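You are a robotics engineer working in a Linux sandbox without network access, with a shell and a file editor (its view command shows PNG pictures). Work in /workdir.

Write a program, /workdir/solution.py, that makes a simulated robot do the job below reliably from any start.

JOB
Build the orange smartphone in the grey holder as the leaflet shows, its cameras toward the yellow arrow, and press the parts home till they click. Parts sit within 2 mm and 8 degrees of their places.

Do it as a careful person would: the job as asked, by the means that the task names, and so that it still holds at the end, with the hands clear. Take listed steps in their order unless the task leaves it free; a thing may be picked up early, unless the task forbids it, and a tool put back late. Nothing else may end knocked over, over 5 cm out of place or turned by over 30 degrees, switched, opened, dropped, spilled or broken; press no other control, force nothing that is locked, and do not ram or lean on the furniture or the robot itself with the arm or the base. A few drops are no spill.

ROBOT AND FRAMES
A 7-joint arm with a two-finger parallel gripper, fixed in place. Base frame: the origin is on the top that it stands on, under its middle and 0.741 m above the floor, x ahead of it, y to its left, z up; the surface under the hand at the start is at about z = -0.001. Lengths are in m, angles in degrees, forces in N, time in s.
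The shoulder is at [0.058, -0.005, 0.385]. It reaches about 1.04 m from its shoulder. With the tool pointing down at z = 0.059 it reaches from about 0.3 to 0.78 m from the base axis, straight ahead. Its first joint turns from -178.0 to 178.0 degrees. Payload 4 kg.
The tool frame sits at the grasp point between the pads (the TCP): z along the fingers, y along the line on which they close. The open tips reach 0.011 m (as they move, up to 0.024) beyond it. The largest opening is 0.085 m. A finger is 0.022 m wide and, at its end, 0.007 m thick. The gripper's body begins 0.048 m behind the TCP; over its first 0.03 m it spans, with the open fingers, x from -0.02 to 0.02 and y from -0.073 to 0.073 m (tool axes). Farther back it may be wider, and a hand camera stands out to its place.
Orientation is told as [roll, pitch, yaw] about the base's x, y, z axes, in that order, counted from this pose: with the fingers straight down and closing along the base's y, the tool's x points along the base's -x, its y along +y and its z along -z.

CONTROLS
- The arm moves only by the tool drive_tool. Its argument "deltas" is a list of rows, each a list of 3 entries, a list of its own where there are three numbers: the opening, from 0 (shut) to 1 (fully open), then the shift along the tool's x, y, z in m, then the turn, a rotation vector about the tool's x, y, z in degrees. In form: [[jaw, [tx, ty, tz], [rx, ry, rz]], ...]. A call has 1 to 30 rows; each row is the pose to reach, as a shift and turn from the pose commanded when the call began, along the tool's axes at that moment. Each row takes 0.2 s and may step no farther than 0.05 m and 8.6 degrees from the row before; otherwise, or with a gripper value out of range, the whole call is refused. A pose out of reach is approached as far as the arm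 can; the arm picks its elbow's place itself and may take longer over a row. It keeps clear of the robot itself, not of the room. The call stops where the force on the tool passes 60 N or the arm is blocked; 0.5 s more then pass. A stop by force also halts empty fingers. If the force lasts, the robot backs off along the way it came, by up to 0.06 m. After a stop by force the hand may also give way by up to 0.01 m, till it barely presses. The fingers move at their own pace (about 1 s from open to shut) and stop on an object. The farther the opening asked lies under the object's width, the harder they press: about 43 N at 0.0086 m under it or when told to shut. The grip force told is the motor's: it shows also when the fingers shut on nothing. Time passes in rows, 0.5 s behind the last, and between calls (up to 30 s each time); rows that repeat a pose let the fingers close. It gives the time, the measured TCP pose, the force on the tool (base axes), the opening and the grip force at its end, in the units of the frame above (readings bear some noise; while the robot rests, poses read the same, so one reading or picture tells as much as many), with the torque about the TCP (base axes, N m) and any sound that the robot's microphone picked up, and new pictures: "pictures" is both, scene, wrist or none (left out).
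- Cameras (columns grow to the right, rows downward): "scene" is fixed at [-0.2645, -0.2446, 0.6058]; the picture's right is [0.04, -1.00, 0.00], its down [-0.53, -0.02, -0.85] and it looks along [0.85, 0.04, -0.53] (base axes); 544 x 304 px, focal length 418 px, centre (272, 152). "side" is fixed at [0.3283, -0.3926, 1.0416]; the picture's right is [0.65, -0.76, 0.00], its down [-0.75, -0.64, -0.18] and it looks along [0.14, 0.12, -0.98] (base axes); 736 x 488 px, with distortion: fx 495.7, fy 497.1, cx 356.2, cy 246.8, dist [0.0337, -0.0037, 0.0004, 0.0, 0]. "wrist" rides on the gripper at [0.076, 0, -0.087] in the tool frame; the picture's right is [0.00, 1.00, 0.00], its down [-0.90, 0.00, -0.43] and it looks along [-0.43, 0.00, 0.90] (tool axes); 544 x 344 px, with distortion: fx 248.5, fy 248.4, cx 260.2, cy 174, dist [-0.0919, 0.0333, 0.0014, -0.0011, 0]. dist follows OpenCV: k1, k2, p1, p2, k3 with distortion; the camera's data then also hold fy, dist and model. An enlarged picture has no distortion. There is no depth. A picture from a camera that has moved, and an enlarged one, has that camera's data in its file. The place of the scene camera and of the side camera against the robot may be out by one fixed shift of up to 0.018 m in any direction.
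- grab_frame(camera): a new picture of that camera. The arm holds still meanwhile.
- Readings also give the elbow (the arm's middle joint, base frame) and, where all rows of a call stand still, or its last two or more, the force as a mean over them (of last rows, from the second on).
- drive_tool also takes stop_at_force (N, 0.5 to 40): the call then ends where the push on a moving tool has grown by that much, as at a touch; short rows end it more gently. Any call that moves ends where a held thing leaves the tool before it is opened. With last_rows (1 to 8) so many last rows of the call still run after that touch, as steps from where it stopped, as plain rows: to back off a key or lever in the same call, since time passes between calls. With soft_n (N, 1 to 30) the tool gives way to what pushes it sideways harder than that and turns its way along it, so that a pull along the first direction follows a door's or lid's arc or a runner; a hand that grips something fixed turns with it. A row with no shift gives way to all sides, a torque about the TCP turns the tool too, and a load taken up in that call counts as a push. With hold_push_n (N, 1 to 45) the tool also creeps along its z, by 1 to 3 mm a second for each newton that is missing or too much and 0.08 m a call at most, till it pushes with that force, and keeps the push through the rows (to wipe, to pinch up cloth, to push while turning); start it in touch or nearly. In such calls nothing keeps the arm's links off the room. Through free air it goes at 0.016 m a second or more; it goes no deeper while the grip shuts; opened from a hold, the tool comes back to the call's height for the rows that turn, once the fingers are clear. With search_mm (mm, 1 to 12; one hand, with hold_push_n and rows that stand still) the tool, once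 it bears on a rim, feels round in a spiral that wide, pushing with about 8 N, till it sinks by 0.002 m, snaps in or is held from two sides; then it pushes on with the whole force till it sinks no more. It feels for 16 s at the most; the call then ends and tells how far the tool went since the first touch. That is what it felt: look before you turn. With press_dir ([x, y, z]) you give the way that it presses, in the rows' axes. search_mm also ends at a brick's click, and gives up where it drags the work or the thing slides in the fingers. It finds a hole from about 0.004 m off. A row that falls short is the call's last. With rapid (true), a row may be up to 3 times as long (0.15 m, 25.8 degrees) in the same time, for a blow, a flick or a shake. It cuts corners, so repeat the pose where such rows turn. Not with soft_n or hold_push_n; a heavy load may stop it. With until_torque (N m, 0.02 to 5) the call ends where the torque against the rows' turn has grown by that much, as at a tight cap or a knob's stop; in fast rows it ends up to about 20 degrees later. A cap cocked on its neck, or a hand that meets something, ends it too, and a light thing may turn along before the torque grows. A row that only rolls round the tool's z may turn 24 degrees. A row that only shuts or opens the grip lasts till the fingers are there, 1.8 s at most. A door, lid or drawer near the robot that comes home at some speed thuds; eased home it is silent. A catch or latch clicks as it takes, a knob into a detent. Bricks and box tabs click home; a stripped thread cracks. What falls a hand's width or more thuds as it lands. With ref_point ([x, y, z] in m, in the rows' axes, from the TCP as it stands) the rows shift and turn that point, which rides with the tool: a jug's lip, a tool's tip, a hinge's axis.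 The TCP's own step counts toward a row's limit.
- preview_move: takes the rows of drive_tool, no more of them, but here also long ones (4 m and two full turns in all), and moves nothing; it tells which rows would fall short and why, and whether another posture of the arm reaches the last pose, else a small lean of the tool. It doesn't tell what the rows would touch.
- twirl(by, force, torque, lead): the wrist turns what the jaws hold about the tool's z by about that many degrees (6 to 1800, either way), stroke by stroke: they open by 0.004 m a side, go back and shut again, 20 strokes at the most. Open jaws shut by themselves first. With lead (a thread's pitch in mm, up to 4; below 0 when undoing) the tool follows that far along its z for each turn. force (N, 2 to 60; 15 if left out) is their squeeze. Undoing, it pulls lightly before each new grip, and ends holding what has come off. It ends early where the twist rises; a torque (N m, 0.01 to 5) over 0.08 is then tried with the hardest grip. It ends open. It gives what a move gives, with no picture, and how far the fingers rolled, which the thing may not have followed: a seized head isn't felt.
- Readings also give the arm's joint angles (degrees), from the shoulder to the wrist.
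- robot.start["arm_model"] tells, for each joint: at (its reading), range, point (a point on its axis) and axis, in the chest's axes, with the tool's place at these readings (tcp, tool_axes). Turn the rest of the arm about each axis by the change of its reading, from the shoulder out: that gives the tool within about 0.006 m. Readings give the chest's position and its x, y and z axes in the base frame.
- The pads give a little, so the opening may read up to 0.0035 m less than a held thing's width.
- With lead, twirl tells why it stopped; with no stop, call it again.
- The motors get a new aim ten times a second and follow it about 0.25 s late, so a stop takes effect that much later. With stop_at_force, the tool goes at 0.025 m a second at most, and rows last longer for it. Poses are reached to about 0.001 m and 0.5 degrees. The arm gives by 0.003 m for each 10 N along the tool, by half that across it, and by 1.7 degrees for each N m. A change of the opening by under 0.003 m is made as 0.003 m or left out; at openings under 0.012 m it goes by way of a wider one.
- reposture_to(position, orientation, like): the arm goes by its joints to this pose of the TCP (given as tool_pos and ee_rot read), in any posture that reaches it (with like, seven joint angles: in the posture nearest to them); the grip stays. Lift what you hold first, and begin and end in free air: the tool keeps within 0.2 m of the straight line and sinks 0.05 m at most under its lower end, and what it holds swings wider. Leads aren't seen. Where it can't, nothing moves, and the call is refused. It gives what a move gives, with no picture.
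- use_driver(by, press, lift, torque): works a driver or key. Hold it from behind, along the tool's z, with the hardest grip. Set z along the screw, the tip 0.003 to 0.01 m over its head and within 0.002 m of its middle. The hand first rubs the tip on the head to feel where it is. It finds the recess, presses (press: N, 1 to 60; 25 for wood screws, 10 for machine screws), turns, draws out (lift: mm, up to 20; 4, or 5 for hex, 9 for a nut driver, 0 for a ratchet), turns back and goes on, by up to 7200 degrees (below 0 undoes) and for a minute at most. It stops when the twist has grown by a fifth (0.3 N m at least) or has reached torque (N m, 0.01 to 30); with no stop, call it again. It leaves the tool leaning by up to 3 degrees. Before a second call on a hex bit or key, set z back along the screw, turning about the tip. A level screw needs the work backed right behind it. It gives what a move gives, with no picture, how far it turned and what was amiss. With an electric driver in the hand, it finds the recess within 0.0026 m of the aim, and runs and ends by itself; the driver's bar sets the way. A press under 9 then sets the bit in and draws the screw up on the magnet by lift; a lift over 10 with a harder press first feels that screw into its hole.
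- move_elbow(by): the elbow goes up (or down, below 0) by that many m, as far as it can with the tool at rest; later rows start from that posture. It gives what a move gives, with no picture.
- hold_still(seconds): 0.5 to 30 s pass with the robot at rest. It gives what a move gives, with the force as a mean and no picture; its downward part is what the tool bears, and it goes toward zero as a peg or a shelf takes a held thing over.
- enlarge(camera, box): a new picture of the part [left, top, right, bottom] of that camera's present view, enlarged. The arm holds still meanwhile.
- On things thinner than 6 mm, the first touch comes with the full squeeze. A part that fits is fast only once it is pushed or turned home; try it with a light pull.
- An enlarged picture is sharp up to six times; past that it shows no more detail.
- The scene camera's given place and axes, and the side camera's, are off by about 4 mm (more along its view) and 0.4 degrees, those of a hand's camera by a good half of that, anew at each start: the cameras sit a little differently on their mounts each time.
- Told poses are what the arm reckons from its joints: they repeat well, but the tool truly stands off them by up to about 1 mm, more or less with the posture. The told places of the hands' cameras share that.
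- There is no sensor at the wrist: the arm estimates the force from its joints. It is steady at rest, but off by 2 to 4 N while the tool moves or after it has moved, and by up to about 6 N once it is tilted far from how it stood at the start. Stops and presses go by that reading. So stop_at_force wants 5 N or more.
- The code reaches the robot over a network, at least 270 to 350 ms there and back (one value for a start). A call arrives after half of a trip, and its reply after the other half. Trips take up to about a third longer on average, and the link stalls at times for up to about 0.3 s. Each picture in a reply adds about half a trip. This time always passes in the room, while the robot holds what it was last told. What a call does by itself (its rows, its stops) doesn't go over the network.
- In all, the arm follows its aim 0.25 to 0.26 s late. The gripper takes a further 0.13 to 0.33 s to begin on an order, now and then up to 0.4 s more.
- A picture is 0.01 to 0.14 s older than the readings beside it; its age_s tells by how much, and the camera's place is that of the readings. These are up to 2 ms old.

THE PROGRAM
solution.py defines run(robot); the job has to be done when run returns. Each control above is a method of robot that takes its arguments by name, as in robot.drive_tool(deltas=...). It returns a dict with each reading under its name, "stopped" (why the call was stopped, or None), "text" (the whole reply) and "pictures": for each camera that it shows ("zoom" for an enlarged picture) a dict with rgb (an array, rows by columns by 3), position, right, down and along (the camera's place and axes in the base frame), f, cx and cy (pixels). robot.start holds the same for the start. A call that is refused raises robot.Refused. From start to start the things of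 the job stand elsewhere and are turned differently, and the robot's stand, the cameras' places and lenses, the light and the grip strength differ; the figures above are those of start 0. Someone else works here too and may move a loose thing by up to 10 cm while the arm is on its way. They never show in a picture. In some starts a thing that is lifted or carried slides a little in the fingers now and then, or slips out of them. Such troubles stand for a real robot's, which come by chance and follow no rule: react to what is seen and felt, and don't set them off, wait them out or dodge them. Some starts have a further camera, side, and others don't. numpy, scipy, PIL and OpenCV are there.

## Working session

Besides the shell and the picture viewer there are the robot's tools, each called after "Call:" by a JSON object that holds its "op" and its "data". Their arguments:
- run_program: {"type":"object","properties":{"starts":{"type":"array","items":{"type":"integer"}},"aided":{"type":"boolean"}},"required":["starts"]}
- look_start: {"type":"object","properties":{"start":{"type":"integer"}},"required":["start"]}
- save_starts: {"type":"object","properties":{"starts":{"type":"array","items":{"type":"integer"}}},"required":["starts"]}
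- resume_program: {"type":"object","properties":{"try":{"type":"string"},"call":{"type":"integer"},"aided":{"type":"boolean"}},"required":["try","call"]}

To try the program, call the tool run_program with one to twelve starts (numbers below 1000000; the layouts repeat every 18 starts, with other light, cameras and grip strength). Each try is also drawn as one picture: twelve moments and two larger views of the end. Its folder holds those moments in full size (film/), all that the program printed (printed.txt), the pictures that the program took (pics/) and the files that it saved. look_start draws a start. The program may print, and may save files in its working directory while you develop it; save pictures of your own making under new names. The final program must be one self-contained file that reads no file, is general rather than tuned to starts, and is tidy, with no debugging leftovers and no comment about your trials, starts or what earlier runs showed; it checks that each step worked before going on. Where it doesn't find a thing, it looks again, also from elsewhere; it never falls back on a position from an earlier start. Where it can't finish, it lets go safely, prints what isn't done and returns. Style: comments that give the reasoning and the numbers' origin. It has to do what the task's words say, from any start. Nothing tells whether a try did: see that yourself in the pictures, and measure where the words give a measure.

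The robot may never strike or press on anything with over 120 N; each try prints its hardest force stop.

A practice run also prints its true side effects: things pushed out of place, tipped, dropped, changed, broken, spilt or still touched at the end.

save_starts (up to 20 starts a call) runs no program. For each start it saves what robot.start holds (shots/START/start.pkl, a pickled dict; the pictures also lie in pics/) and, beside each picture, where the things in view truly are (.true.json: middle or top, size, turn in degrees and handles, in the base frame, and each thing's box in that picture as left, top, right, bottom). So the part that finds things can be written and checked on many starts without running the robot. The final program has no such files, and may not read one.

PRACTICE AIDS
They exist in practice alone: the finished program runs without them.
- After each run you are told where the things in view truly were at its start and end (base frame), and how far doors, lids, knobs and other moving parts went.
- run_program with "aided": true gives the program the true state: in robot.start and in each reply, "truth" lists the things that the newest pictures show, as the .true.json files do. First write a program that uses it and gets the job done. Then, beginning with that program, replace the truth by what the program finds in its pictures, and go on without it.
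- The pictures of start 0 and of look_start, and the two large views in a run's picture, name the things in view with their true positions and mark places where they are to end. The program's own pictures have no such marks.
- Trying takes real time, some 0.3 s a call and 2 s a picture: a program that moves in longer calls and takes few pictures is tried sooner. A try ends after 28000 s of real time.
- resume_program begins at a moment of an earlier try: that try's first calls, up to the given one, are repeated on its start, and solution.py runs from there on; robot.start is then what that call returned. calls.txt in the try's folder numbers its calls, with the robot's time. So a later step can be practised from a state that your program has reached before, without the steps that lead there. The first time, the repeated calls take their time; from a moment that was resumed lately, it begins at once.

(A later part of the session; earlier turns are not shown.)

Call:
{"op": "run_program", "data": {"starts": [34,38,45,47,48,49,50,51,52,53,54,55]}}

```text
start 34: the program ran to its end; ended at 1762 s after 855 calls; force stops 0; side effects: none; picture: runs/061_start34/film.png
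truly, at the start (base frame, m): small phone frame middle [0.444, 0.192, 0.003], turned 10.0 degrees; phone earpiece middle [0.384, 0.365, 0.003], turned 10.0 degrees; headphone jack middle [0.296, 0.349, 0.003], turned 10.0 degrees; sim reader middle [0.362, 0.234, 0.003], turned 10.0 degrees; memory card reader middle [0.317, 0.226, 0.003], turned 10.0 degrees; vibration motor middle [0.371, 0.18, 0.003], turned 10.0 degrees; phone loudspeaker middle [0.696, 0.191, 0.003], turned -1.0 degrees; rear camera middle [0.43, 0.372, 0.004], turned 10.0 degrees; front camera middle [0.339, 0.357, 0.003], turned 10.0 degrees; small main board middle [0.422, 0.31, 0.002], turned 10.0 degrees; large shield middle [0.353, 0.298, 0.003], turned 10.0 degrees; small shield middle [0.304, 0.29, 0.003], turned 10.0 degrees; charging port board middle [0.342, 0.124, 0.003], turned 10.0 degrees; small phone battery middle [0.702, 0.116, 0.003], turned -1.0 degrees; wide board bracket middle [0.918, 0.349, -0.008], turned 29.0 degrees; narrow antenna bracket middle [0.721, 0.341, 0.0], turned -1.0 degrees
truly, at the end (base frame, m): small phone frame middle [0.59, 0.264, 0.016], turned -2.0 degrees; headphone jack middle [0.614, 0.313, 0.019], turned -2.0 degrees; sim reader middle [0.611, 0.269, 0.018], turned -2.0 degrees; memory card reader middle [0.61, 0.247, 0.018], turned -2.0 degrees; vibration motor middle [0.61, 0.231, 0.018], turned -2.0 degrees; phone loudspeaker middle [0.603, 0.213, 0.019], turned -2.0 degrees; front camera middle [0.604, 0.317, 0.019], turned -2.0 degrees; small main board middle [0.591, 0.296, 0.018], turned -2.0 degrees; large shield middle [0.581, 0.296, 0.02], turned -3.0 degrees; small shield middle [0.602, 0.295, 0.02], turned -2.0 degrees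; charging port board middle [0.578, 0.215, 0.019], turned -2.0 degrees; small phone battery middle [0.583, 0.254, 0.019], turned -2.0 degrees; wide board bracket middle [0.591, 0.296, 0.02], turned -2.0 degrees; narrow antenna bracket middle [0.588, 0.215, 0.02], turned -2.0 degrees; orange phone cover middle [0.59, 0.264, 0.021], turned -2.0 degrees; camera glass middle [0.574, 0.316, 0.025], turned -3.0 degrees
calls 855 real 1717 cpu 159

start 38: the program ran to its end; ended at 2128 s after 780 calls; force stops 0; side effects: none; picture: runs/061_start38/film.png
truly, at the start (base frame, m): small phone frame middle [0.473, 0.1, 0.004], turned 3.0 degrees; phone earpiece middle [0.434, 0.278, 0.004], turned 3.0 degrees; headphone jack middle [0.344, 0.273, 0.004], turned 3.0 degrees; sim reader middle [0.397, 0.151, 0.003], turned 3.0 degrees; memory card reader middle [0.351, 0.148, 0.003], turned 3.0 degrees; vibration motor middle [0.399, 0.096, 0.004], turned 3.0 degrees; phone loudspeaker middle [0.706, 0.151, 0.004], turned -16.0 degrees; rear camera middle [0.48, 0.28, 0.004], turned 3.0 degrees; front camera middle [0.388, 0.275, 0.004], turned 3.0 degrees; small main board middle [0.465, 0.219, 0.003], turned 3.0 degrees; large shield middle [0.395, 0.216, 0.003], turned 3.0 degrees; small shield middle [0.345, 0.213, 0.003], turned 3.0 degrees; charging port board middle [0.364, 0.044, 0.004], turned 3.0 degrees; small phone battery middle [0.692, 0.077, 0.004], turned -16.0 degrees; wide board bracket middle [0.686, 0.257, 0.0], turned 145.0 degrees; narrow antenna bracket middle [0.768, 0.289, 0.001], turned -16.0 degrees
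truly, at the end (base frame, m): small phone frame middle [0.607, 0.19, 0.017], turned -11.0 degrees; phone earpiece middle [0.658, 0.286, -0.002], turned 178.0 degrees; headphone jack middle [0.637, 0.235, 0.021], turned -179.0 degrees; sim reader middle [0.628, 0.192, 0.019], turned 169.0 degrees; memory card reader middle [0.624, 0.169, 0.02], turned -10.0 degrees; vibration motor middle [0.621, 0.154, 0.019], turned -20.0 degrees; phone loudspeaker middle [0.706, 0.151, 0.004], turned -16.0 degrees; rear camera middle [0.599, 0.243, 0.02], turned -10.0 degrees; front camera middle [0.629, 0.24, 0.019], turned -11.0 degrees; small main board middle [0.465, 0.219, 0.003], turned 3.0 degrees; large shield middle [0.395, 0.216, 0.003], turned 3.0 degrees; small shield middle [0.345, 0.213, 0.003], turned 3.0 degrees; charging port board middle [0.364, 0.044, 0.004], turned 3.0 degrees; small phone battery middle [0.692, 0.077, 0.004], turned -16.0 degrees; wide board bracket middle [0.686, 0.257, 0.0], turned 145.0 degrees; narrow antenna bracket middle [0.768, 0.289, 0.001], turned -16.0 degrees
calls 781 real 2705 cpu 954

start 45: the program ran to its end; ended at 1590 s after 825 calls; force stops 0; side effects: none; picture: runs/061_start45/film.png
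truly, at the start (base frame, m): small phone frame middle [0.449, 0.058, 0.009], turned -137.0 degrees; phone earpiece middle [0.595, -0.052, 0.009], turned -137.0 degrees; headphone jack middle [0.66, 0.01, 0.009], turned -137.0 degrees; sim reader middle [0.541, 0.069, 0.008], turned -137.0 degrees; memory card reader middle [0.574, 0.1, 0.008], turned -137.0 degrees; vibration motor middle [0.503, 0.109, 0.009], turned -137.0 degrees; phone loudspeaker middle [0.254, -0.109, 0.009], turned -128.0 degrees; rear camera middle [0.561, -0.084, 0.009], turned -137.0 degrees; front camera middle [0.628, -0.021, 0.009], turned -137.0 degrees; small main board middle [0.533, -0.028, 0.008], turned -137.0 degrees; large shield middle [0.584, 0.02, 0.008], turned -137.0 degrees; small shield middle [0.62, 0.055, 0.008], turned -137.0 degrees; charging port board middle [0.496, 0.171, 0.009], turned -137.0 degrees; small phone battery middle [0.19, -0.069, 0.009], turned -128.0 degrees; wide board bracket middle [0.462, -0.058, 0.005], turned 90.0 degrees; narrow antenna bracket middle [0.359, -0.218, 0.006], turned -128.0 degrees
truly, at the end (base frame, m): small phone frame middle [0.385, -0.068, 0.022], turned -136.0 degrees; phone earpiece middle [0.423, -0.105, 0.024], turned -136.0 degrees; headphone jack middle [0.403, -0.12, 0.024], turned -135.0 degrees; sim reader middle [0.374, -0.087, 0.024], turned -136.0 degrees; memory card reader middle [0.358, -0.071, 0.024], turned -136.0 degrees; phone loudspeaker middle [0.339, -0.042, 0.024], turned -136.0 degrees; rear camera middle [0.433, -0.093, 0.025], turned -135.0 degrees; small main board middle [0.407, -0.091, 0.024], turned -136.0 degrees; large shield middle [0.414, -0.084, 0.026], turned -137.0 degrees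; small shield middle [0.399, -0.099, 0.026], turned -137.0 degrees; charging port board middle [0.358, -0.025, 0.024], turned -135.0 degrees; small phone battery middle [0.382, -0.056, 0.025], turned -136.0 degrees; wide board bracket middle [0.407, -0.091, 0.026], turned 43.0 degrees; narrow antenna bracket middle [0.351, -0.032, 0.026], turned -137.0 degrees; orange phone cover middle [0.385, -0.068, 0.026], turned -136.0 degrees; camera glass middle [0.433, -0.092, 0.031], turned -136.0 degrees
calls 825 real 1565 cpu 127

start 47: the program ran to its end; ended at 1692 s after 836 calls; force stops 0; side effects: none; picture: runs/061_start47/film.png
truly, at the start (base frame, m): small phone frame middle [0.187, -0.353, 0.013], turned -69.0 degrees; phone earpiece middle [0.345, -0.261, 0.013], turned -69.0 degrees; headphone jack middle [0.313, -0.177, 0.013], turned -69.0 degrees; sim reader middle [0.212, -0.264, 0.013], turned -69.0 degrees; memory card reader middle [0.196, -0.221, 0.013], turned -69.0 degrees; vibration motor middle [0.161, -0.283, 0.013], turned -69.0 degrees; phone loudspeaker middle [0.217, -0.581, 0.013], turned -89.0 degrees; rear camera middle [0.361, -0.304, 0.013], turned -69.0 degrees; front camera middle [0.328, -0.218, 0.013], turned -69.0 degrees; small main board middle [0.299, -0.308, 0.012], turned -69.0 degrees; large shield middle [0.274, -0.243, 0.012], turned -69.0 degrees; small shield middle [0.256, -0.196, 0.012], turned -69.0 degrees; charging port board middle [0.101, -0.266, 0.013], turned -69.0 degrees; small phone battery middle [0.142, -0.59, 0.013], turned -89.0 degrees; wide board bracket middle [0.34, -0.354, 0.004], turned 31.0 degrees; narrow antenna bracket middle [0.367, -0.599, 0.01], turned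 -89.0 degrees
truly, at the end (base frame, m): small phone frame middle [0.298, -0.474, 0.026], turned -90.0 degrees; phone earpiece middle [0.351, -0.472, 0.028], turned -89.0 degrees; headphone jack middle [0.348, -0.497, 0.029], turned -99.0 degrees; sim reader middle [0.304, -0.495, 0.028], turned -90.0 degrees; memory card reader middle [0.282, -0.495, 0.028], turned -89.0 degrees; vibration motor middle [0.266, -0.495, 0.028], turned -86.0 degrees; phone loudspeaker middle [0.248, -0.489, 0.028], turned -89.0 degrees; rear camera middle [0.349, -0.456, 0.029], turned -91.0 degrees; front camera middle [0.351, -0.486, 0.028], turned -90.0 degrees; small main board middle [0.33, -0.474, 0.028], turned -91.0 degrees; large shield middle [0.33, -0.464, 0.03], turned -89.0 degrees; small shield middle [0.33, -0.485, 0.03], turned -90.0 degrees; charging port board middle [0.248, -0.464, 0.029], turned -90.0 degrees; small phone battery middle [0.288, -0.468, 0.029], turned -90.0 degrees; wide board bracket middle [0.33, -0.474, 0.03], turned 91.0 degrees; narrow antenna bracket middle [0.249, -0.474, 0.03], turned -89.0 degrees
calls 836 real 1660 cpu 121

start 48: the program ran to its end; ended at 1001 s after 472 calls; force stops 1, the hardest at 68 N; side effects: none; picture: runs/061_start48/film.png
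truly, at the start (base frame, m): small phone frame middle [0.293, 0.1, 0.007], turned -136.0 degrees; phone earpiece middle [0.44, -0.008, 0.007], turned -136.0 degrees; headphone jack middle [0.505, 0.055, 0.007], turned -136.0 degrees; sim reader middle [0.384, 0.112, 0.007], turned -136.0 degrees; memory card reader middle [0.417, 0.145, 0.007], turned -136.0 degrees; vibration motor middle [0.346, 0.152, 0.007], turned -136.0 degrees; phone loudspeaker middle [0.213, -0.181, 0.007], turned -136.0 degrees; rear camera middle [0.408, -0.04, 0.008], turned -136.0 degrees; front camera middle [0.473, 0.024, 0.007], turned -136.0 degrees; small main board middle [0.378, 0.016, 0.006], turned -136.0 degrees; large shield middle [0.428, 0.065, 0.006], turned -136.0 degrees; small shield middle [0.464, 0.1, 0.006], turned -136.0 degrees; charging port board middle [0.338, 0.214, 0.007], turned -136.0 degrees; small phone battery middle [0.156, -0.132, 0.007], turned -136.0 degrees; wide board bracket middle [0.156, -0.385, 0.002], turned 175.0 degrees; narrow antenna bracket middle [0.302, -0.303, 0.004], turned -136.0 degrees
truly, at the end (base frame, m): small phone frame middle [0.326, -0.127, 0.022], turned -131.0 degrees; phone earpiece middle [0.368, -0.161, 0.023], turned -131.0 degrees; headphone jack middle [0.356, -0.138, 0.025], turned 177.0 degrees; sim reader middle [0.449, -0.119, -0.004], turned -162.0 degrees; memory card reader middle [0.329, -0.107, 0.024], turned 29.0 degrees; vibration motor middle [0.317, -0.091, 0.024], turned 47.0 degrees; phone loudspeaker middle [0.213, -0.181, 0.007], turned -136.0 degrees; rear camera middle [0.377, -0.147, 0.023], turned -130.0 degrees; front camera middle [0.358, -0.171, 0.023], turned -131.0 degrees; small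 main board middle [0.378, 0.016, 0.006], turned -136.0 degrees; large shield middle [0.428, 0.065, 0.006], turned -136.0 degrees; small shield middle [0.464, 0.1, 0.006], turned -136.0 degrees; charging port board middle [0.338, 0.214, 0.007], turned -136.0 degrees; small phone battery middle [0.156, -0.132, 0.007], turned -136.0 degrees; wide board bracket middle [0.156, -0.385, 0.002], turned 175.0 degrees; narrow antenna bracket middle [0.302, -0.303, 0.004], turned -136.0 degrees
calls 472 real 1055 cpu 133

start 49: the program ran to its end; ended at 1504 s after 781 calls; force stops 0; side effects: none; picture: runs/061_start49/film.png
truly, at the start (base frame, m): small phone frame middle [0.378, 0.108, 0.008], turned -112.0 degrees; phone earpiece middle [0.556, 0.069, 0.008], turned -112.0 degrees; headphone jack middle [0.59, 0.152, 0.008], turned -112.0 degrees; sim reader middle [0.457, 0.156, 0.008], turned -112.0 degrees; memory card reader middle [0.474, 0.199, 0.008], turned -112.0 degrees; vibration motor middle [0.406, 0.176, 0.008], turned -112.0 degrees; phone loudspeaker middle [0.289, -0.111, 0.008], turned -125.0 degrees; rear camera middle [0.539, 0.026, 0.009], turned -112.0 degrees; front camera middle [0.573, 0.111, 0.008], turned -112.0 degrees; small main board middle [0.49, 0.065, 0.008], turned -112.0 degrees; large shield middle [0.516, 0.13, 0.008], turned -112.0 degrees; small shield middle [0.535, 0.176, 0.008], turned -112.0 degrees; charging port board middle [0.373, 0.23, 0.008], turned -112.0 degrees; small phone battery middle [0.224, -0.074, 0.009], turned -125.0 degrees; wide board bracket middle [0.301, -0.327, -0.002], turned 101.0 degrees; narrow antenna bracket middle [0.4, -0.214, 0.005], turned -125.0 degrees
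truly, at the end (base frame, m): small phone frame middle [0.374, -0.039, 0.021], turned -126.0 degrees; phone earpiece middle [0.418, -0.069, 0.023], turned -126.0 degrees; headphone jack middle [0.402, -0.086, 0.024], turned -126.0 degrees; sim reader middle [0.366, -0.06, 0.023], turned -126.0 degrees; memory card reader middle [0.348, -0.047, 0.023], turned -126.0 degrees; vibration motor middle [0.336, -0.038, 0.023], turned -126.0 degrees; phone loudspeaker middle [0.325, -0.022, 0.024], turned -126.0 degrees; rear camera middle [0.425, -0.055, 0.024], turned -129.0 degrees; front camera middle [0.409, -0.08, 0.024], turned -127.0 degrees; small main board middle [0.399, -0.058, 0.023], turned -126.0 degrees; large shield middle [0.405, -0.049, 0.025], turned -127.0 degrees; small shield middle [0.393, -0.067, 0.025], turned -126.0 degrees; charging port board middle [0.339, -0.001, 0.024], turned -125.0 degrees; small phone battery middle [0.369, -0.028, 0.024], turned -126.0 degrees; narrow antenna bracket middle [0.333, -0.01, 0.025], turned -126.0 degrees; orange phone cover middle [0.374, -0.039, 0.026], turned -126.0 degrees
calls 781 real 1458 cpu 108

start 50: the program ran to its end; ended at 1723 s after 851 calls; force stops 1, the hardest at 82 N; side effects: none; picture: runs/061_start50/film.png
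truly, at the start (base frame, m): small phone frame middle [0.363, 0.162, 0.011], turned -136.0 degrees; phone earpiece middle [0.509, 0.053, 0.011], turned -136.0 degrees; headphone jack middle [0.574, 0.116, 0.011], turned -136.0 degrees; sim reader middle [0.454, 0.174, 0.011], turned -136.0 degrees; memory card reader middle [0.487, 0.206, 0.011], turned -136.0 degrees; vibration motor middle [0.416, 0.213, 0.011], turned -136.0 degrees; phone loudspeaker middle [0.252, -0.123, 0.011], turned -136.0 degrees; rear camera middle [0.476, 0.021, 0.012], turned -136.0 degrees; front camera middle [0.543, 0.085, 0.011], turned -136.0 degrees; small main board middle [0.448, 0.077, 0.011], turned -136.0 degrees; large shield middle [0.498, 0.125, 0.011], turned -136.0 degrees; small shield middle [0.534, 0.16, 0.011], turned -136.0 degrees; charging port board middle [0.409, 0.276, 0.011], turned -136.0 degrees; small phone battery middle [0.195, -0.074, 0.012], turned -136.0 degrees; wide board bracket middle [0.162, 0.08, 0.001], turned -120.0 degrees; narrow antenna bracket middle [0.34, -0.247, 0.008], turned -136.0 degrees
truly, at the end (base frame, m): small phone frame middle [0.359, -0.035, 0.024], turned -133.0 degrees; phone earpiece middle [0.399, -0.07, 0.026], turned -134.0 degrees; headphone jack middle [0.381, -0.085, 0.027], turned -133.0 degrees; sim reader middle [0.349, -0.055, 0.026], turned -133.0 degrees; memory card reader middle [0.333, -0.039, 0.026], turned -133.0 degrees; vibration motor middle [0.322, -0.028, 0.026], turned -133.0 degrees; phone loudspeaker middle [0.313, -0.012, 0.027], turned -133.0 degrees; rear camera middle [0.409, -0.057, 0.027], turned -133.0 degrees; front camera middle [0.39, -0.08, 0.027], turned -133.0 degrees;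 small main board middle [0.382, -0.057, 0.026], turned -133.0 degrees; large shield middle [0.39, -0.049, 0.028], turned -132.0 degrees; small shield middle [0.375, -0.065, 0.028], turned -133.0 degrees; charging port board middle [0.33, 0.007, 0.027], turned -133.0 degrees; small phone battery middle [0.356, -0.023, 0.027], turned -133.0 degrees; wide board bracket middle [0.382, -0.057, 0.029], turned -133.0 degrees; narrow antenna bracket middle [0.323, -0.001, 0.028], turned -133.0 degrees
calls 851 real 1634 cpu 150

start 51: the program ran to its end; ended at 1604 s after 806 calls; force stops 0; side effects: none; picture: runs/061_start51/film.png
truly, at the start (base frame, m): small phone frame middle [0.348, 0.265, 0.007], turned -116.0 degrees; phone earpiece middle [0.523, 0.213, 0.007], turned -116.0 degrees; headphone jack middle [0.563, 0.294, 0.007], turned -116.0 degrees; sim reader middle [0.43, 0.307, 0.007], turned -116.0 degrees; memory card reader middle [0.45, 0.349, 0.007], turned -116.0 degrees; phone loudspeaker middle [0.271, -0.003, 0.007], turned -121.0 degrees; rear camera middle [0.503, 0.172, 0.008], turned -116.0 degrees; front camera middle [0.543, 0.254, 0.007], turned -116.0 degrees; small main board middle [0.457, 0.214, 0.007], turned -116.0 degrees; large shield middle [0.488, 0.277, 0.007], turned -116.0 degrees; small shield middle [0.51, 0.322, 0.007], turned -116.0 degrees; charging port board middle [0.353, 0.388, 0.007], turned -116.0 degrees; small phone battery middle [0.204, 0.03, 0.008], turned -121.0 degrees; wide board bracket middle [0.28, -0.215, 0.001], turned 92.0 degrees; narrow antenna bracket middle [0.388, -0.1, 0.004], turned -121.0 degrees; orange phone cover middle [0.239, -0.222, -0.002], turned -136.0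 degrees
truly, at the end (base frame, m): small phone frame middle [0.384, 0.074, 0.02], turned -121.0 degrees; phone earpiece middle [0.43, 0.048, 0.022], turned -121.0 degrees; headphone jack middle [0.415, 0.029, 0.023], turned -122.0 degrees; sim reader middle [0.378, 0.053, 0.022], turned -121.0 degrees; memory card reader middle [0.359, 0.064, 0.022], turned -122.0 degrees; phone loudspeaker middle [0.333, 0.087, 0.023], turned -122.0 degrees; rear camera middle [0.437, 0.063, 0.023], turned -120.0 degrees; small main board middle [0.411, 0.057, 0.022], turned -121.0 degrees; large shield middle [0.416, 0.066, 0.024], turned -121.0 degrees; small shield middle [0.405, 0.048, 0.024], turned -123.0 degrees; charging port board middle [0.347, 0.109, 0.023], turned -121.0 degrees; small phone battery middle [0.378, 0.085, 0.023], turned -122.0 degrees; wide board bracket middle [0.411, 0.057, 0.024], turned 59.0 degrees; narrow antenna bracket middle [0.342, 0.1, 0.024], turned -122.0 degrees; orange phone cover middle [0.384, 0.074, 0.025], turned -121.0 degrees; camera glass middle [0.437, 0.063, 0.029], turned -120.0 degrees
calls 806 real 1608 cpu 130

start 52: the program ran to its end; ended at 2009 s after 964 calls; force stops 0; side effects: none; picture: runs/061_start52/film.png
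truly, at the start (base frame, m): small phone frame middle [0.444, 0.192, 0.009], turned 10.0 degrees; phone earpiece middle [0.384, 0.365, 0.009], turned 10.0 degrees; headphone jack middle [0.296, 0.349, 0.009], turned 10.0 degrees; sim reader middle [0.362, 0.234, 0.009], turned 10.0 degrees; memory card reader middle [0.317, 0.226, 0.009], turned 10.0 degrees; vibration motor middle [0.371, 0.18, 0.009], turned 10.0 degrees; phone loudspeaker middle [0.696, 0.191, 0.009], turned -1.0 degrees; rear camera middle [0.43, 0.372, 0.01], turned 10.0 degrees; front camera middle [0.339, 0.357, 0.009], turned 10.0 degrees; small main board middle [0.422, 0.31, 0.008], turned 10.0 degrees; large shield middle [0.353, 0.298, 0.008], turned 10.0 degrees; small shield middle [0.304, 0.29, 0.008], turned 10.0 degrees; charging port board middle [0.342, 0.124, 0.009], turned 10.0 degrees; small phone battery middle [0.702, 0.116, 0.009], turned -1.0 degrees; wide board bracket middle [0.918, 0.349, -0.002], turned 29.0 degrees; narrow antenna bracket middle [0.721, 0.341, 0.006], turned -1.0 degrees
truly, at the end (base frame, m): small phone frame middle [0.591, 0.265, 0.022], turned -2.0 degrees; phone earpiece middle [0.591, 0.318, 0.024], turned -2.0 degrees; headphone jack middle [0.614, 0.314, 0.025], turned -2.0 degrees; sim reader middle [0.612, 0.27, 0.024], turned -2.0 degrees; memory card reader middle [0.611, 0.248, 0.024], turned -2.0 degrees; vibration motor middle [0.61, 0.232, 0.024], turned -2.0 degrees; phone loudspeaker middle [0.604, 0.214, 0.025], turned -2.0 degrees; rear camera middle [0.575, 0.317, 0.025], turned -2.0 degrees; front camera middle [0.605, 0.317, 0.025], turned -3.0 degrees; small main board middle [0.592, 0.296, 0.024], turned -2.0 degrees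; large shield middle [0.581, 0.297, 0.026], turned -3.0 degrees; small shield middle [0.603, 0.296, 0.026], turned -2.0 degrees; charging port board middle [0.578, 0.215, 0.025], turned -2.0 degrees; small phone battery middle [0.584, 0.255, 0.025], turned -2.0 degrees; wide board bracket middle [0.592, 0.296, 0.026], turned -3.0 degrees; narrow antenna bracket middle [0.589, 0.215, 0.026], turned -2.0 degrees
calls 964 real 1914 cpu 187

start 53: the program ran to its end; ended at 1610 s after 800 calls; force stops 0; side effects: none; picture: runs/061_start53/film.png
truly, at the start (base frame, m): small phone frame middle [0.439, -0.029, 0.013], turned -37.0 degrees; phone earpiece middle [0.523, 0.133, 0.013], turned -37.0 degrees; headphone jack middle [0.452, 0.187, 0.013], turned -37.0 degrees; sim reader middle [0.413, 0.06, 0.013], turned -37.0 degrees; memory card reader middle [0.376, 0.087, 0.013], turned -37.0 degrees; vibration motor middle [0.38, 0.016, 0.013], turned -37.0 degrees; phone loudspeaker middle [0.643, -0.193, 0.013], turned -31.0 degrees; rear camera middle [0.56, 0.105, 0.014], turned -37.0 degrees; front camera middle [0.487, 0.16, 0.013], turned -37.0 degrees; small main board middle [0.51, 0.068, 0.012], turned -37.0 degrees; large shield middle [0.454, 0.11, 0.012], turned -37.0 degrees; small shield middle [0.414, 0.14, 0.012], turned -37.0 degrees; charging port board middle [0.319, -0.001, 0.013], turned -37.0 degrees; small phone battery middle [0.61, -0.261, 0.013], turned -31.0 degrees; wide board bracket middle [0.756, -0.125, 0.006], turned -85.0 degrees; narrow antenna bracket middle [0.739, -0.076, 0.01], turned -31.0 degrees
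truly, at the end (base frame, m): small phone frame middle [0.59, -0.065, 0.026], turned -33.0 degrees; phone earpiece middle [0.617, -0.02, 0.028], turned -33.0 degrees; headphone jack middle [0.636, -0.035, 0.029], turned -33.0 degrees; sim reader middle [0.611, -0.072, 0.028], turned -33.0 degrees; memory card reader middle [0.599, -0.09, 0.028], turned -33.0 degrees; vibration motor middle [0.59, -0.103, 0.028], turned -27.0 degrees; phone loudspeaker middle [0.575, -0.115, 0.029], turned -33.0 degrees; rear camera middle [0.603, -0.012, 0.029], turned -33.0 degrees; front camera middle [0.629, -0.027, 0.029], turned -33.0 degrees; small main board middle [0.607, -0.038, 0.028], turned -33.0 degrees; large shield middle [0.599, -0.033, 0.03], turned -33.0 degrees; small shield middle [0.617, -0.044, 0.03], turned -34.0 degrees; charging port board middle [0.554, -0.101, 0.029], turned -33.0 degrees; small phone battery middle [0.579, -0.07, 0.029], turned -33.0 degrees; wide board bracket middle [0.607, -0.038, 0.03], turned -33.0 degrees; narrow antenna bracket middle [0.563, -0.106, 0.03], turned -34.0 degrees
calls 800 real 1578 cpu 113

start 54: the program ran to its end; ended at 1702 s after 854 calls; force stops 0; side effects: none; picture: runs/061_start54/film.png
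truly, at the start (base frame, m): small phone frame middle [0.416, -0.206, 0.009], turned -24.0 degrees; phone earpiece middle [0.461, -0.029, 0.009], turned -24.0 degrees; headphone jack middle [0.379, 0.008, 0.009], turned -24.0 degrees; sim reader middle [0.37, -0.125, 0.009], turned -24.0 degrees; memory card reader middle [0.328, -0.107, 0.009], turned -24.0 degrees; vibration motor middle [0.348, -0.176, 0.009], turned -24.0 degrees; phone loudspeaker middle [0.58, -0.348, 0.009], turned -55.0 degrees; rear camera middle [0.503, -0.047, 0.01], turned -24.0 degrees; front camera middle [0.419, -0.01, 0.009], turned -24.0 degrees; small main board middle [0.462, -0.095, 0.009], turned -24.0 degrees; large shield middle [0.398, -0.067, 0.009], turned -24.0 degrees; small shield middle [0.353, -0.046, 0.009], turned -24.0 degrees; charging port board middle [0.293, -0.206, 0.009], turned -24.0 degrees; small phone battery middle [0.522, -0.396, 0.01], turned -55.0 degrees; wide board bracket middle [0.625, -0.423, 0.001], turned -17.0 degrees; narrow antenna bracket middle [0.716, -0.28, 0.006], turned -55.0 degrees
truly, at the end (base frame, m): small phone frame middle [0.592, -0.197, 0.022], turned -50.0 degrees; phone earpiece middle [0.631, -0.162, 0.024], turned -50.0 degrees; headphone jack middle [0.644, -0.182, 0.025], turned -52.0 degrees; sim reader middle [0.61, -0.209, 0.024], turned -49.0 degrees; memory card reader middle [0.593, -0.223, 0.024], turned -49.0 degrees; vibration motor middle [0.581, -0.234, 0.024], turned -53.0 degrees; phone loudspeaker middle [0.563, -0.241, 0.025], turned -50.0 degrees; rear camera middle [0.619, -0.151, 0.025], turned -50.0 degrees; front camera middle [0.64, -0.172, 0.025], turned -50.0 degrees; small main board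 middle [0.616, -0.177, 0.024], turned -50.0 degrees; large shield middle [0.609, -0.169, 0.026], turned -50.0 degrees; small shield middle [0.623, -0.185, 0.026], turned -49.0 degrees; charging port board middle [0.547, -0.222, 0.025], turned -50.0 degrees; small phone battery middle [0.58, -0.199, 0.025], turned -50.0 degrees; wide board bracket middle [0.616, -0.177, 0.027], turned -50.0 degrees; narrow antenna bracket middle [0.554, -0.229, 0.026], turned -50.0 degrees
calls 854 real 1659 cpu 132

start 55: the program ran to its end; ended at 1561 s after 802 calls; force stops 0; side effects: none; picture: runs/061_start55/film.png
truly, at the start (base frame, m): small phone frame middle [0.408, -0.133, 0.01], turned -44.0 degrees; phone earpiece middle [0.511, 0.017, 0.01], turned -44.0 degrees; headphone jack middle [0.446, 0.08, 0.01], turned -44.0 degrees; sim reader middle [0.392, -0.042, 0.01], turned -44.0 degrees; memory card reader middle [0.359, -0.01, 0.01], turned -44.0 degrees; vibration motor middle [0.354, -0.082, 0.01], turned -44.0 degrees; phone loudspeaker middle [0.5, -0.407, 0.01], turned -60.0 degrees; rear camera middle [0.544, -0.014, 0.011], turned -44.0 degrees; front camera middle [0.478, 0.049, 0.01], turned -44.0 degrees; small main board middle [0.489, -0.045, 0.01], turned -44.0 degrees; large shield middle [0.439, 0.003, 0.01], turned -44.0 degrees; small shield middle [0.403, 0.038, 0.01], turned -44.0 degrees; charging port board middle [0.292, -0.092, 0.01], turned -44.0 degrees; small phone battery middle [0.439, -0.45, 0.011], turned -60.0 degrees; wide board bracket middle [0.411, -0.304, 0.0], turned 153.0 degrees; narrow antenna bracket middle [0.64, -0.35, 0.007], turned -60.0 degrees
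truly, at the end (base frame, m): small phone frame middle [0.525, -0.228, 0.023], turned -57.0 degrees; phone earpiece middle [0.568, -0.197, 0.025], turned -57.0 degrees; headphone jack middle [0.579, -0.218, 0.026], turned -56.0 degrees; sim reader middle [0.542, -0.242, 0.025], turned -56.0 degrees; memory card reader middle [0.523, -0.254, 0.025], turned -57.0 degrees; vibration motor middle [0.51, -0.263, 0.025], turned -57.0 degrees; phone loudspeaker middle [0.492, -0.268, 0.026], turned -57.0 degrees; rear camera middle [0.558, -0.184, 0.026], turned -57.0 degrees; front camera middle [0.576, -0.208, 0.026], turned -56.0 degrees; small main board middle [0.552, -0.21, 0.025], turned -57.0 degrees; large shield middle [0.546, -0.201, 0.027], turned -56.0 degrees; small shield middle [0.558, -0.219, 0.027], turned -56.0 degrees; charging port board middle [0.478, -0.246, 0.026], turned -57.0 degrees; small phone battery middle [0.513, -0.228, 0.026], turned -57.0 degrees; wide board bracket middle [0.552, -0.21, 0.027], turned 123.0 degrees; narrow antenna bracket middle [0.484, -0.255, 0.027], turned -58.0 degrees
calls 802 real 1566 cpu 137
```

```bash
cd /workdir && python3 dev/s.py 061 | grep -E '!|NUDGE|pop|start|slide' | sed 's/ SURVEY.*//; s/.*The phone is built. !/BUILT /' | cut -c1-230
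```

```text
061_start34
BUILT calls 855 real 1717 cpu 159
061_start38
277 memory ca: (y90) ~0.7 [-.1 .7 1] z-0.7 z0.5 NUDGE [-.2 -.3 0] z-2.0
325 sim reade: (y90) slide1.2 ~0.9 !sim reader does not sit in fingers
667 sim reade: (y90) !arm stopped in row 10: held thing left tool; comma
701 sim reade: (y-90) ~0.8 [-.2 .2 0] z-1.7 !headphone jack has left its seat !earpiece has left its seat
742 headphone: !                                                        ^^^^^^^^^^ !calls 781 real 2705 cpu 954
061_start45
501 large shi: (y-90) slide1.2 [-.7 .1 -1] z-0.2 snap@13 ~0.8
716 orange co: (y90) ~1.4 slide1.8 [-.1 -.9 1] z-0.1 NUDGE [-.4 -.2 1] z0.1 snap@26
BUILT calls 825 real 1565 cpu 127
061_start47
BUILT calls 836 real 1660 cpu 121
061_start48
331 sim reade: (y90) !arm stopped in row 11: held thing left tool; comma
344 sim reade: S@352 (y180 s11) !sim reader is not where it was
357 sim reade: S@361 !hand met something
367 sim reade: !hand met something
373 sim reade: !hand met something
379 sim reade: !arm stopped in row 3: force on tool passed its limit a
384 sim reade: z1.6 DRAG S@396 (y180 s6) ~1.6 !arm stopped in row 9: held thing left tool; comman
412 sim reade: S@416 ~1.4 [-2.9 1.0 -1] z3.8 NUDGE !frame is not where it was
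426 sim reade: (y90) !frame is not where it was
455 sim reade: (y90) !frame is not where it was
472 sim reade: !ies') !calls 472 real 1055 cpu 133
061_start49
115 headphone: (y180 d3) ~0.9 [-.4 .2 -8] z0.8 NUDGE [.3 .1 3] z-1.4
222 rear came: (y180) slide1.4 [-.2 -.1 -3] z-0.1 snap@25
662 orange co: (y-90 s22) ~1.1 [1.0 .6 -1] z-0.0 NUDGE [.7 .3 -0] z0.1 NUDGE [.7 .1 0] z0.1 NUDGE [.3 .2 -0] z-0.0 snap@10
BUILT calls 781 real 1458 cpu 108
061_start50
282 memory ca: (y-90) slide1.0 [.2 .3 0] z-1.6
680 fingerpri: (y0) !fingerprint sensor is not where it was
712 fingerpri: S@732 (y0 s-6 L8 d1) !arm stopped in row 1: held thing left tool; comman
745 fingerpri: (y0 s-6 L12 d1) !fingers missed fingerprint sensor
754 fingerpri: (y0 s-6 d1) !fingers missed fingerprint sensor
764 fingerpri: (y0 s-6 d1) z-0.6 DRAG S@775 (y0) back@777 (y0 aside'tip0') !arm stopped in row 1: force on tool passed its limit a
783 fingerpri: (y90) !fingers missed fingerprint sensor
BUILT calls 851 real 1634 cpu 150
061_start51
214 front cam: (y0 s-6) !arm stopped in row 9: held thing left tool; comman
686 orange co: (y-90) [.3 -.0 1] z-0.2 NUDGE [.8 -.5 0] z-0.1 NUDGE [.1 -.1 0] z0.1 snap@20
BUILT calls 806 real 1608 cpu 130
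061_start52
185 front cam: (y180 s6 d1) !arm stopped in row 10: held thing left tool; comma
587 battery: (y-90 s-8) slide1.0 [.2 .3 -0] z-0.2 snap@18
726 orange co: SWING S@738 SWING S@749 SWING S@761 SWING S@771 SWING S@781 SWING S@791 SWING S@801 SWING S@811 SWING S@821 SWING !there is no way to take orange cover
892 fingerpri: (y180 s6) !fingerprint sensor is not where it was
925 camera gl: (y90) !camera glass is not where it was
BUILT calls 964 real 1914 cpu 187
061_start53
700 orange co: (y90 d3) ~1.4 slide1.0 [-.3 -.3 -0] z-0.1 snap@17
BUILT calls 800 real 1578 cpu 113
061_start54
611 wide brac: (y-90) tilt4@613 (y180 s8 aside'tip4') tilt4@617 (y-90 L-4 aside'tip-4') tilt5@619 !arm stopped in row 1: held thing left tool; comman
727 orange co: (y90 s44 L45 aside'tip45') !arm stopped in row 8: held thing left tool; comman
739 orange co: S@745 (y90 s44 L12) slide1.8 [-.3 -.6 -1] z-0.1 snap@22
BUILT calls 854 real 1659 cpu 132
061_start55
BUILT calls 802 real 1566 cpu 137
```

```bash
cd /workdir && wc -l src/*.py && ls dev | head -80
```

```text
   67 src/1_geometry.py
  233 src/2_kit.py
  283 src/3_vision.py
  218 src/4_arm.py
  309 src/5_bench.py
  597 src/6_job.py
 1707 total
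a.py
aud.py
b.py
base.py
build.sh
cases.py
cfg.json
close.py
code.sh
conf.py
cpl.py
crops.py
e1.py
e16.txt
e2.py
e3.py
e4.py
fing.py
hand.py
hb.py
ho.py
ho2.py
hs.py
hz.py
hz2.py
hz3.py
l.sh
lg.sh
load.py
loc.py
masks.py
mont.py
nb.py
nb2.py
pb.py
recon.py
reg.py
rel.py
resid.py
s.py
sub.py
sv.py
t.py
tl.py
v.sh
vis.py
w.sh
wrap.py
x0.py
x1.py
x10.py
x11.py
x12.py
x13.py
x14.py
x15.py
x16.py
x2.py
x3.py
x4.py
x5.py
x6.py
x7.py
x8.py
x9.py
```

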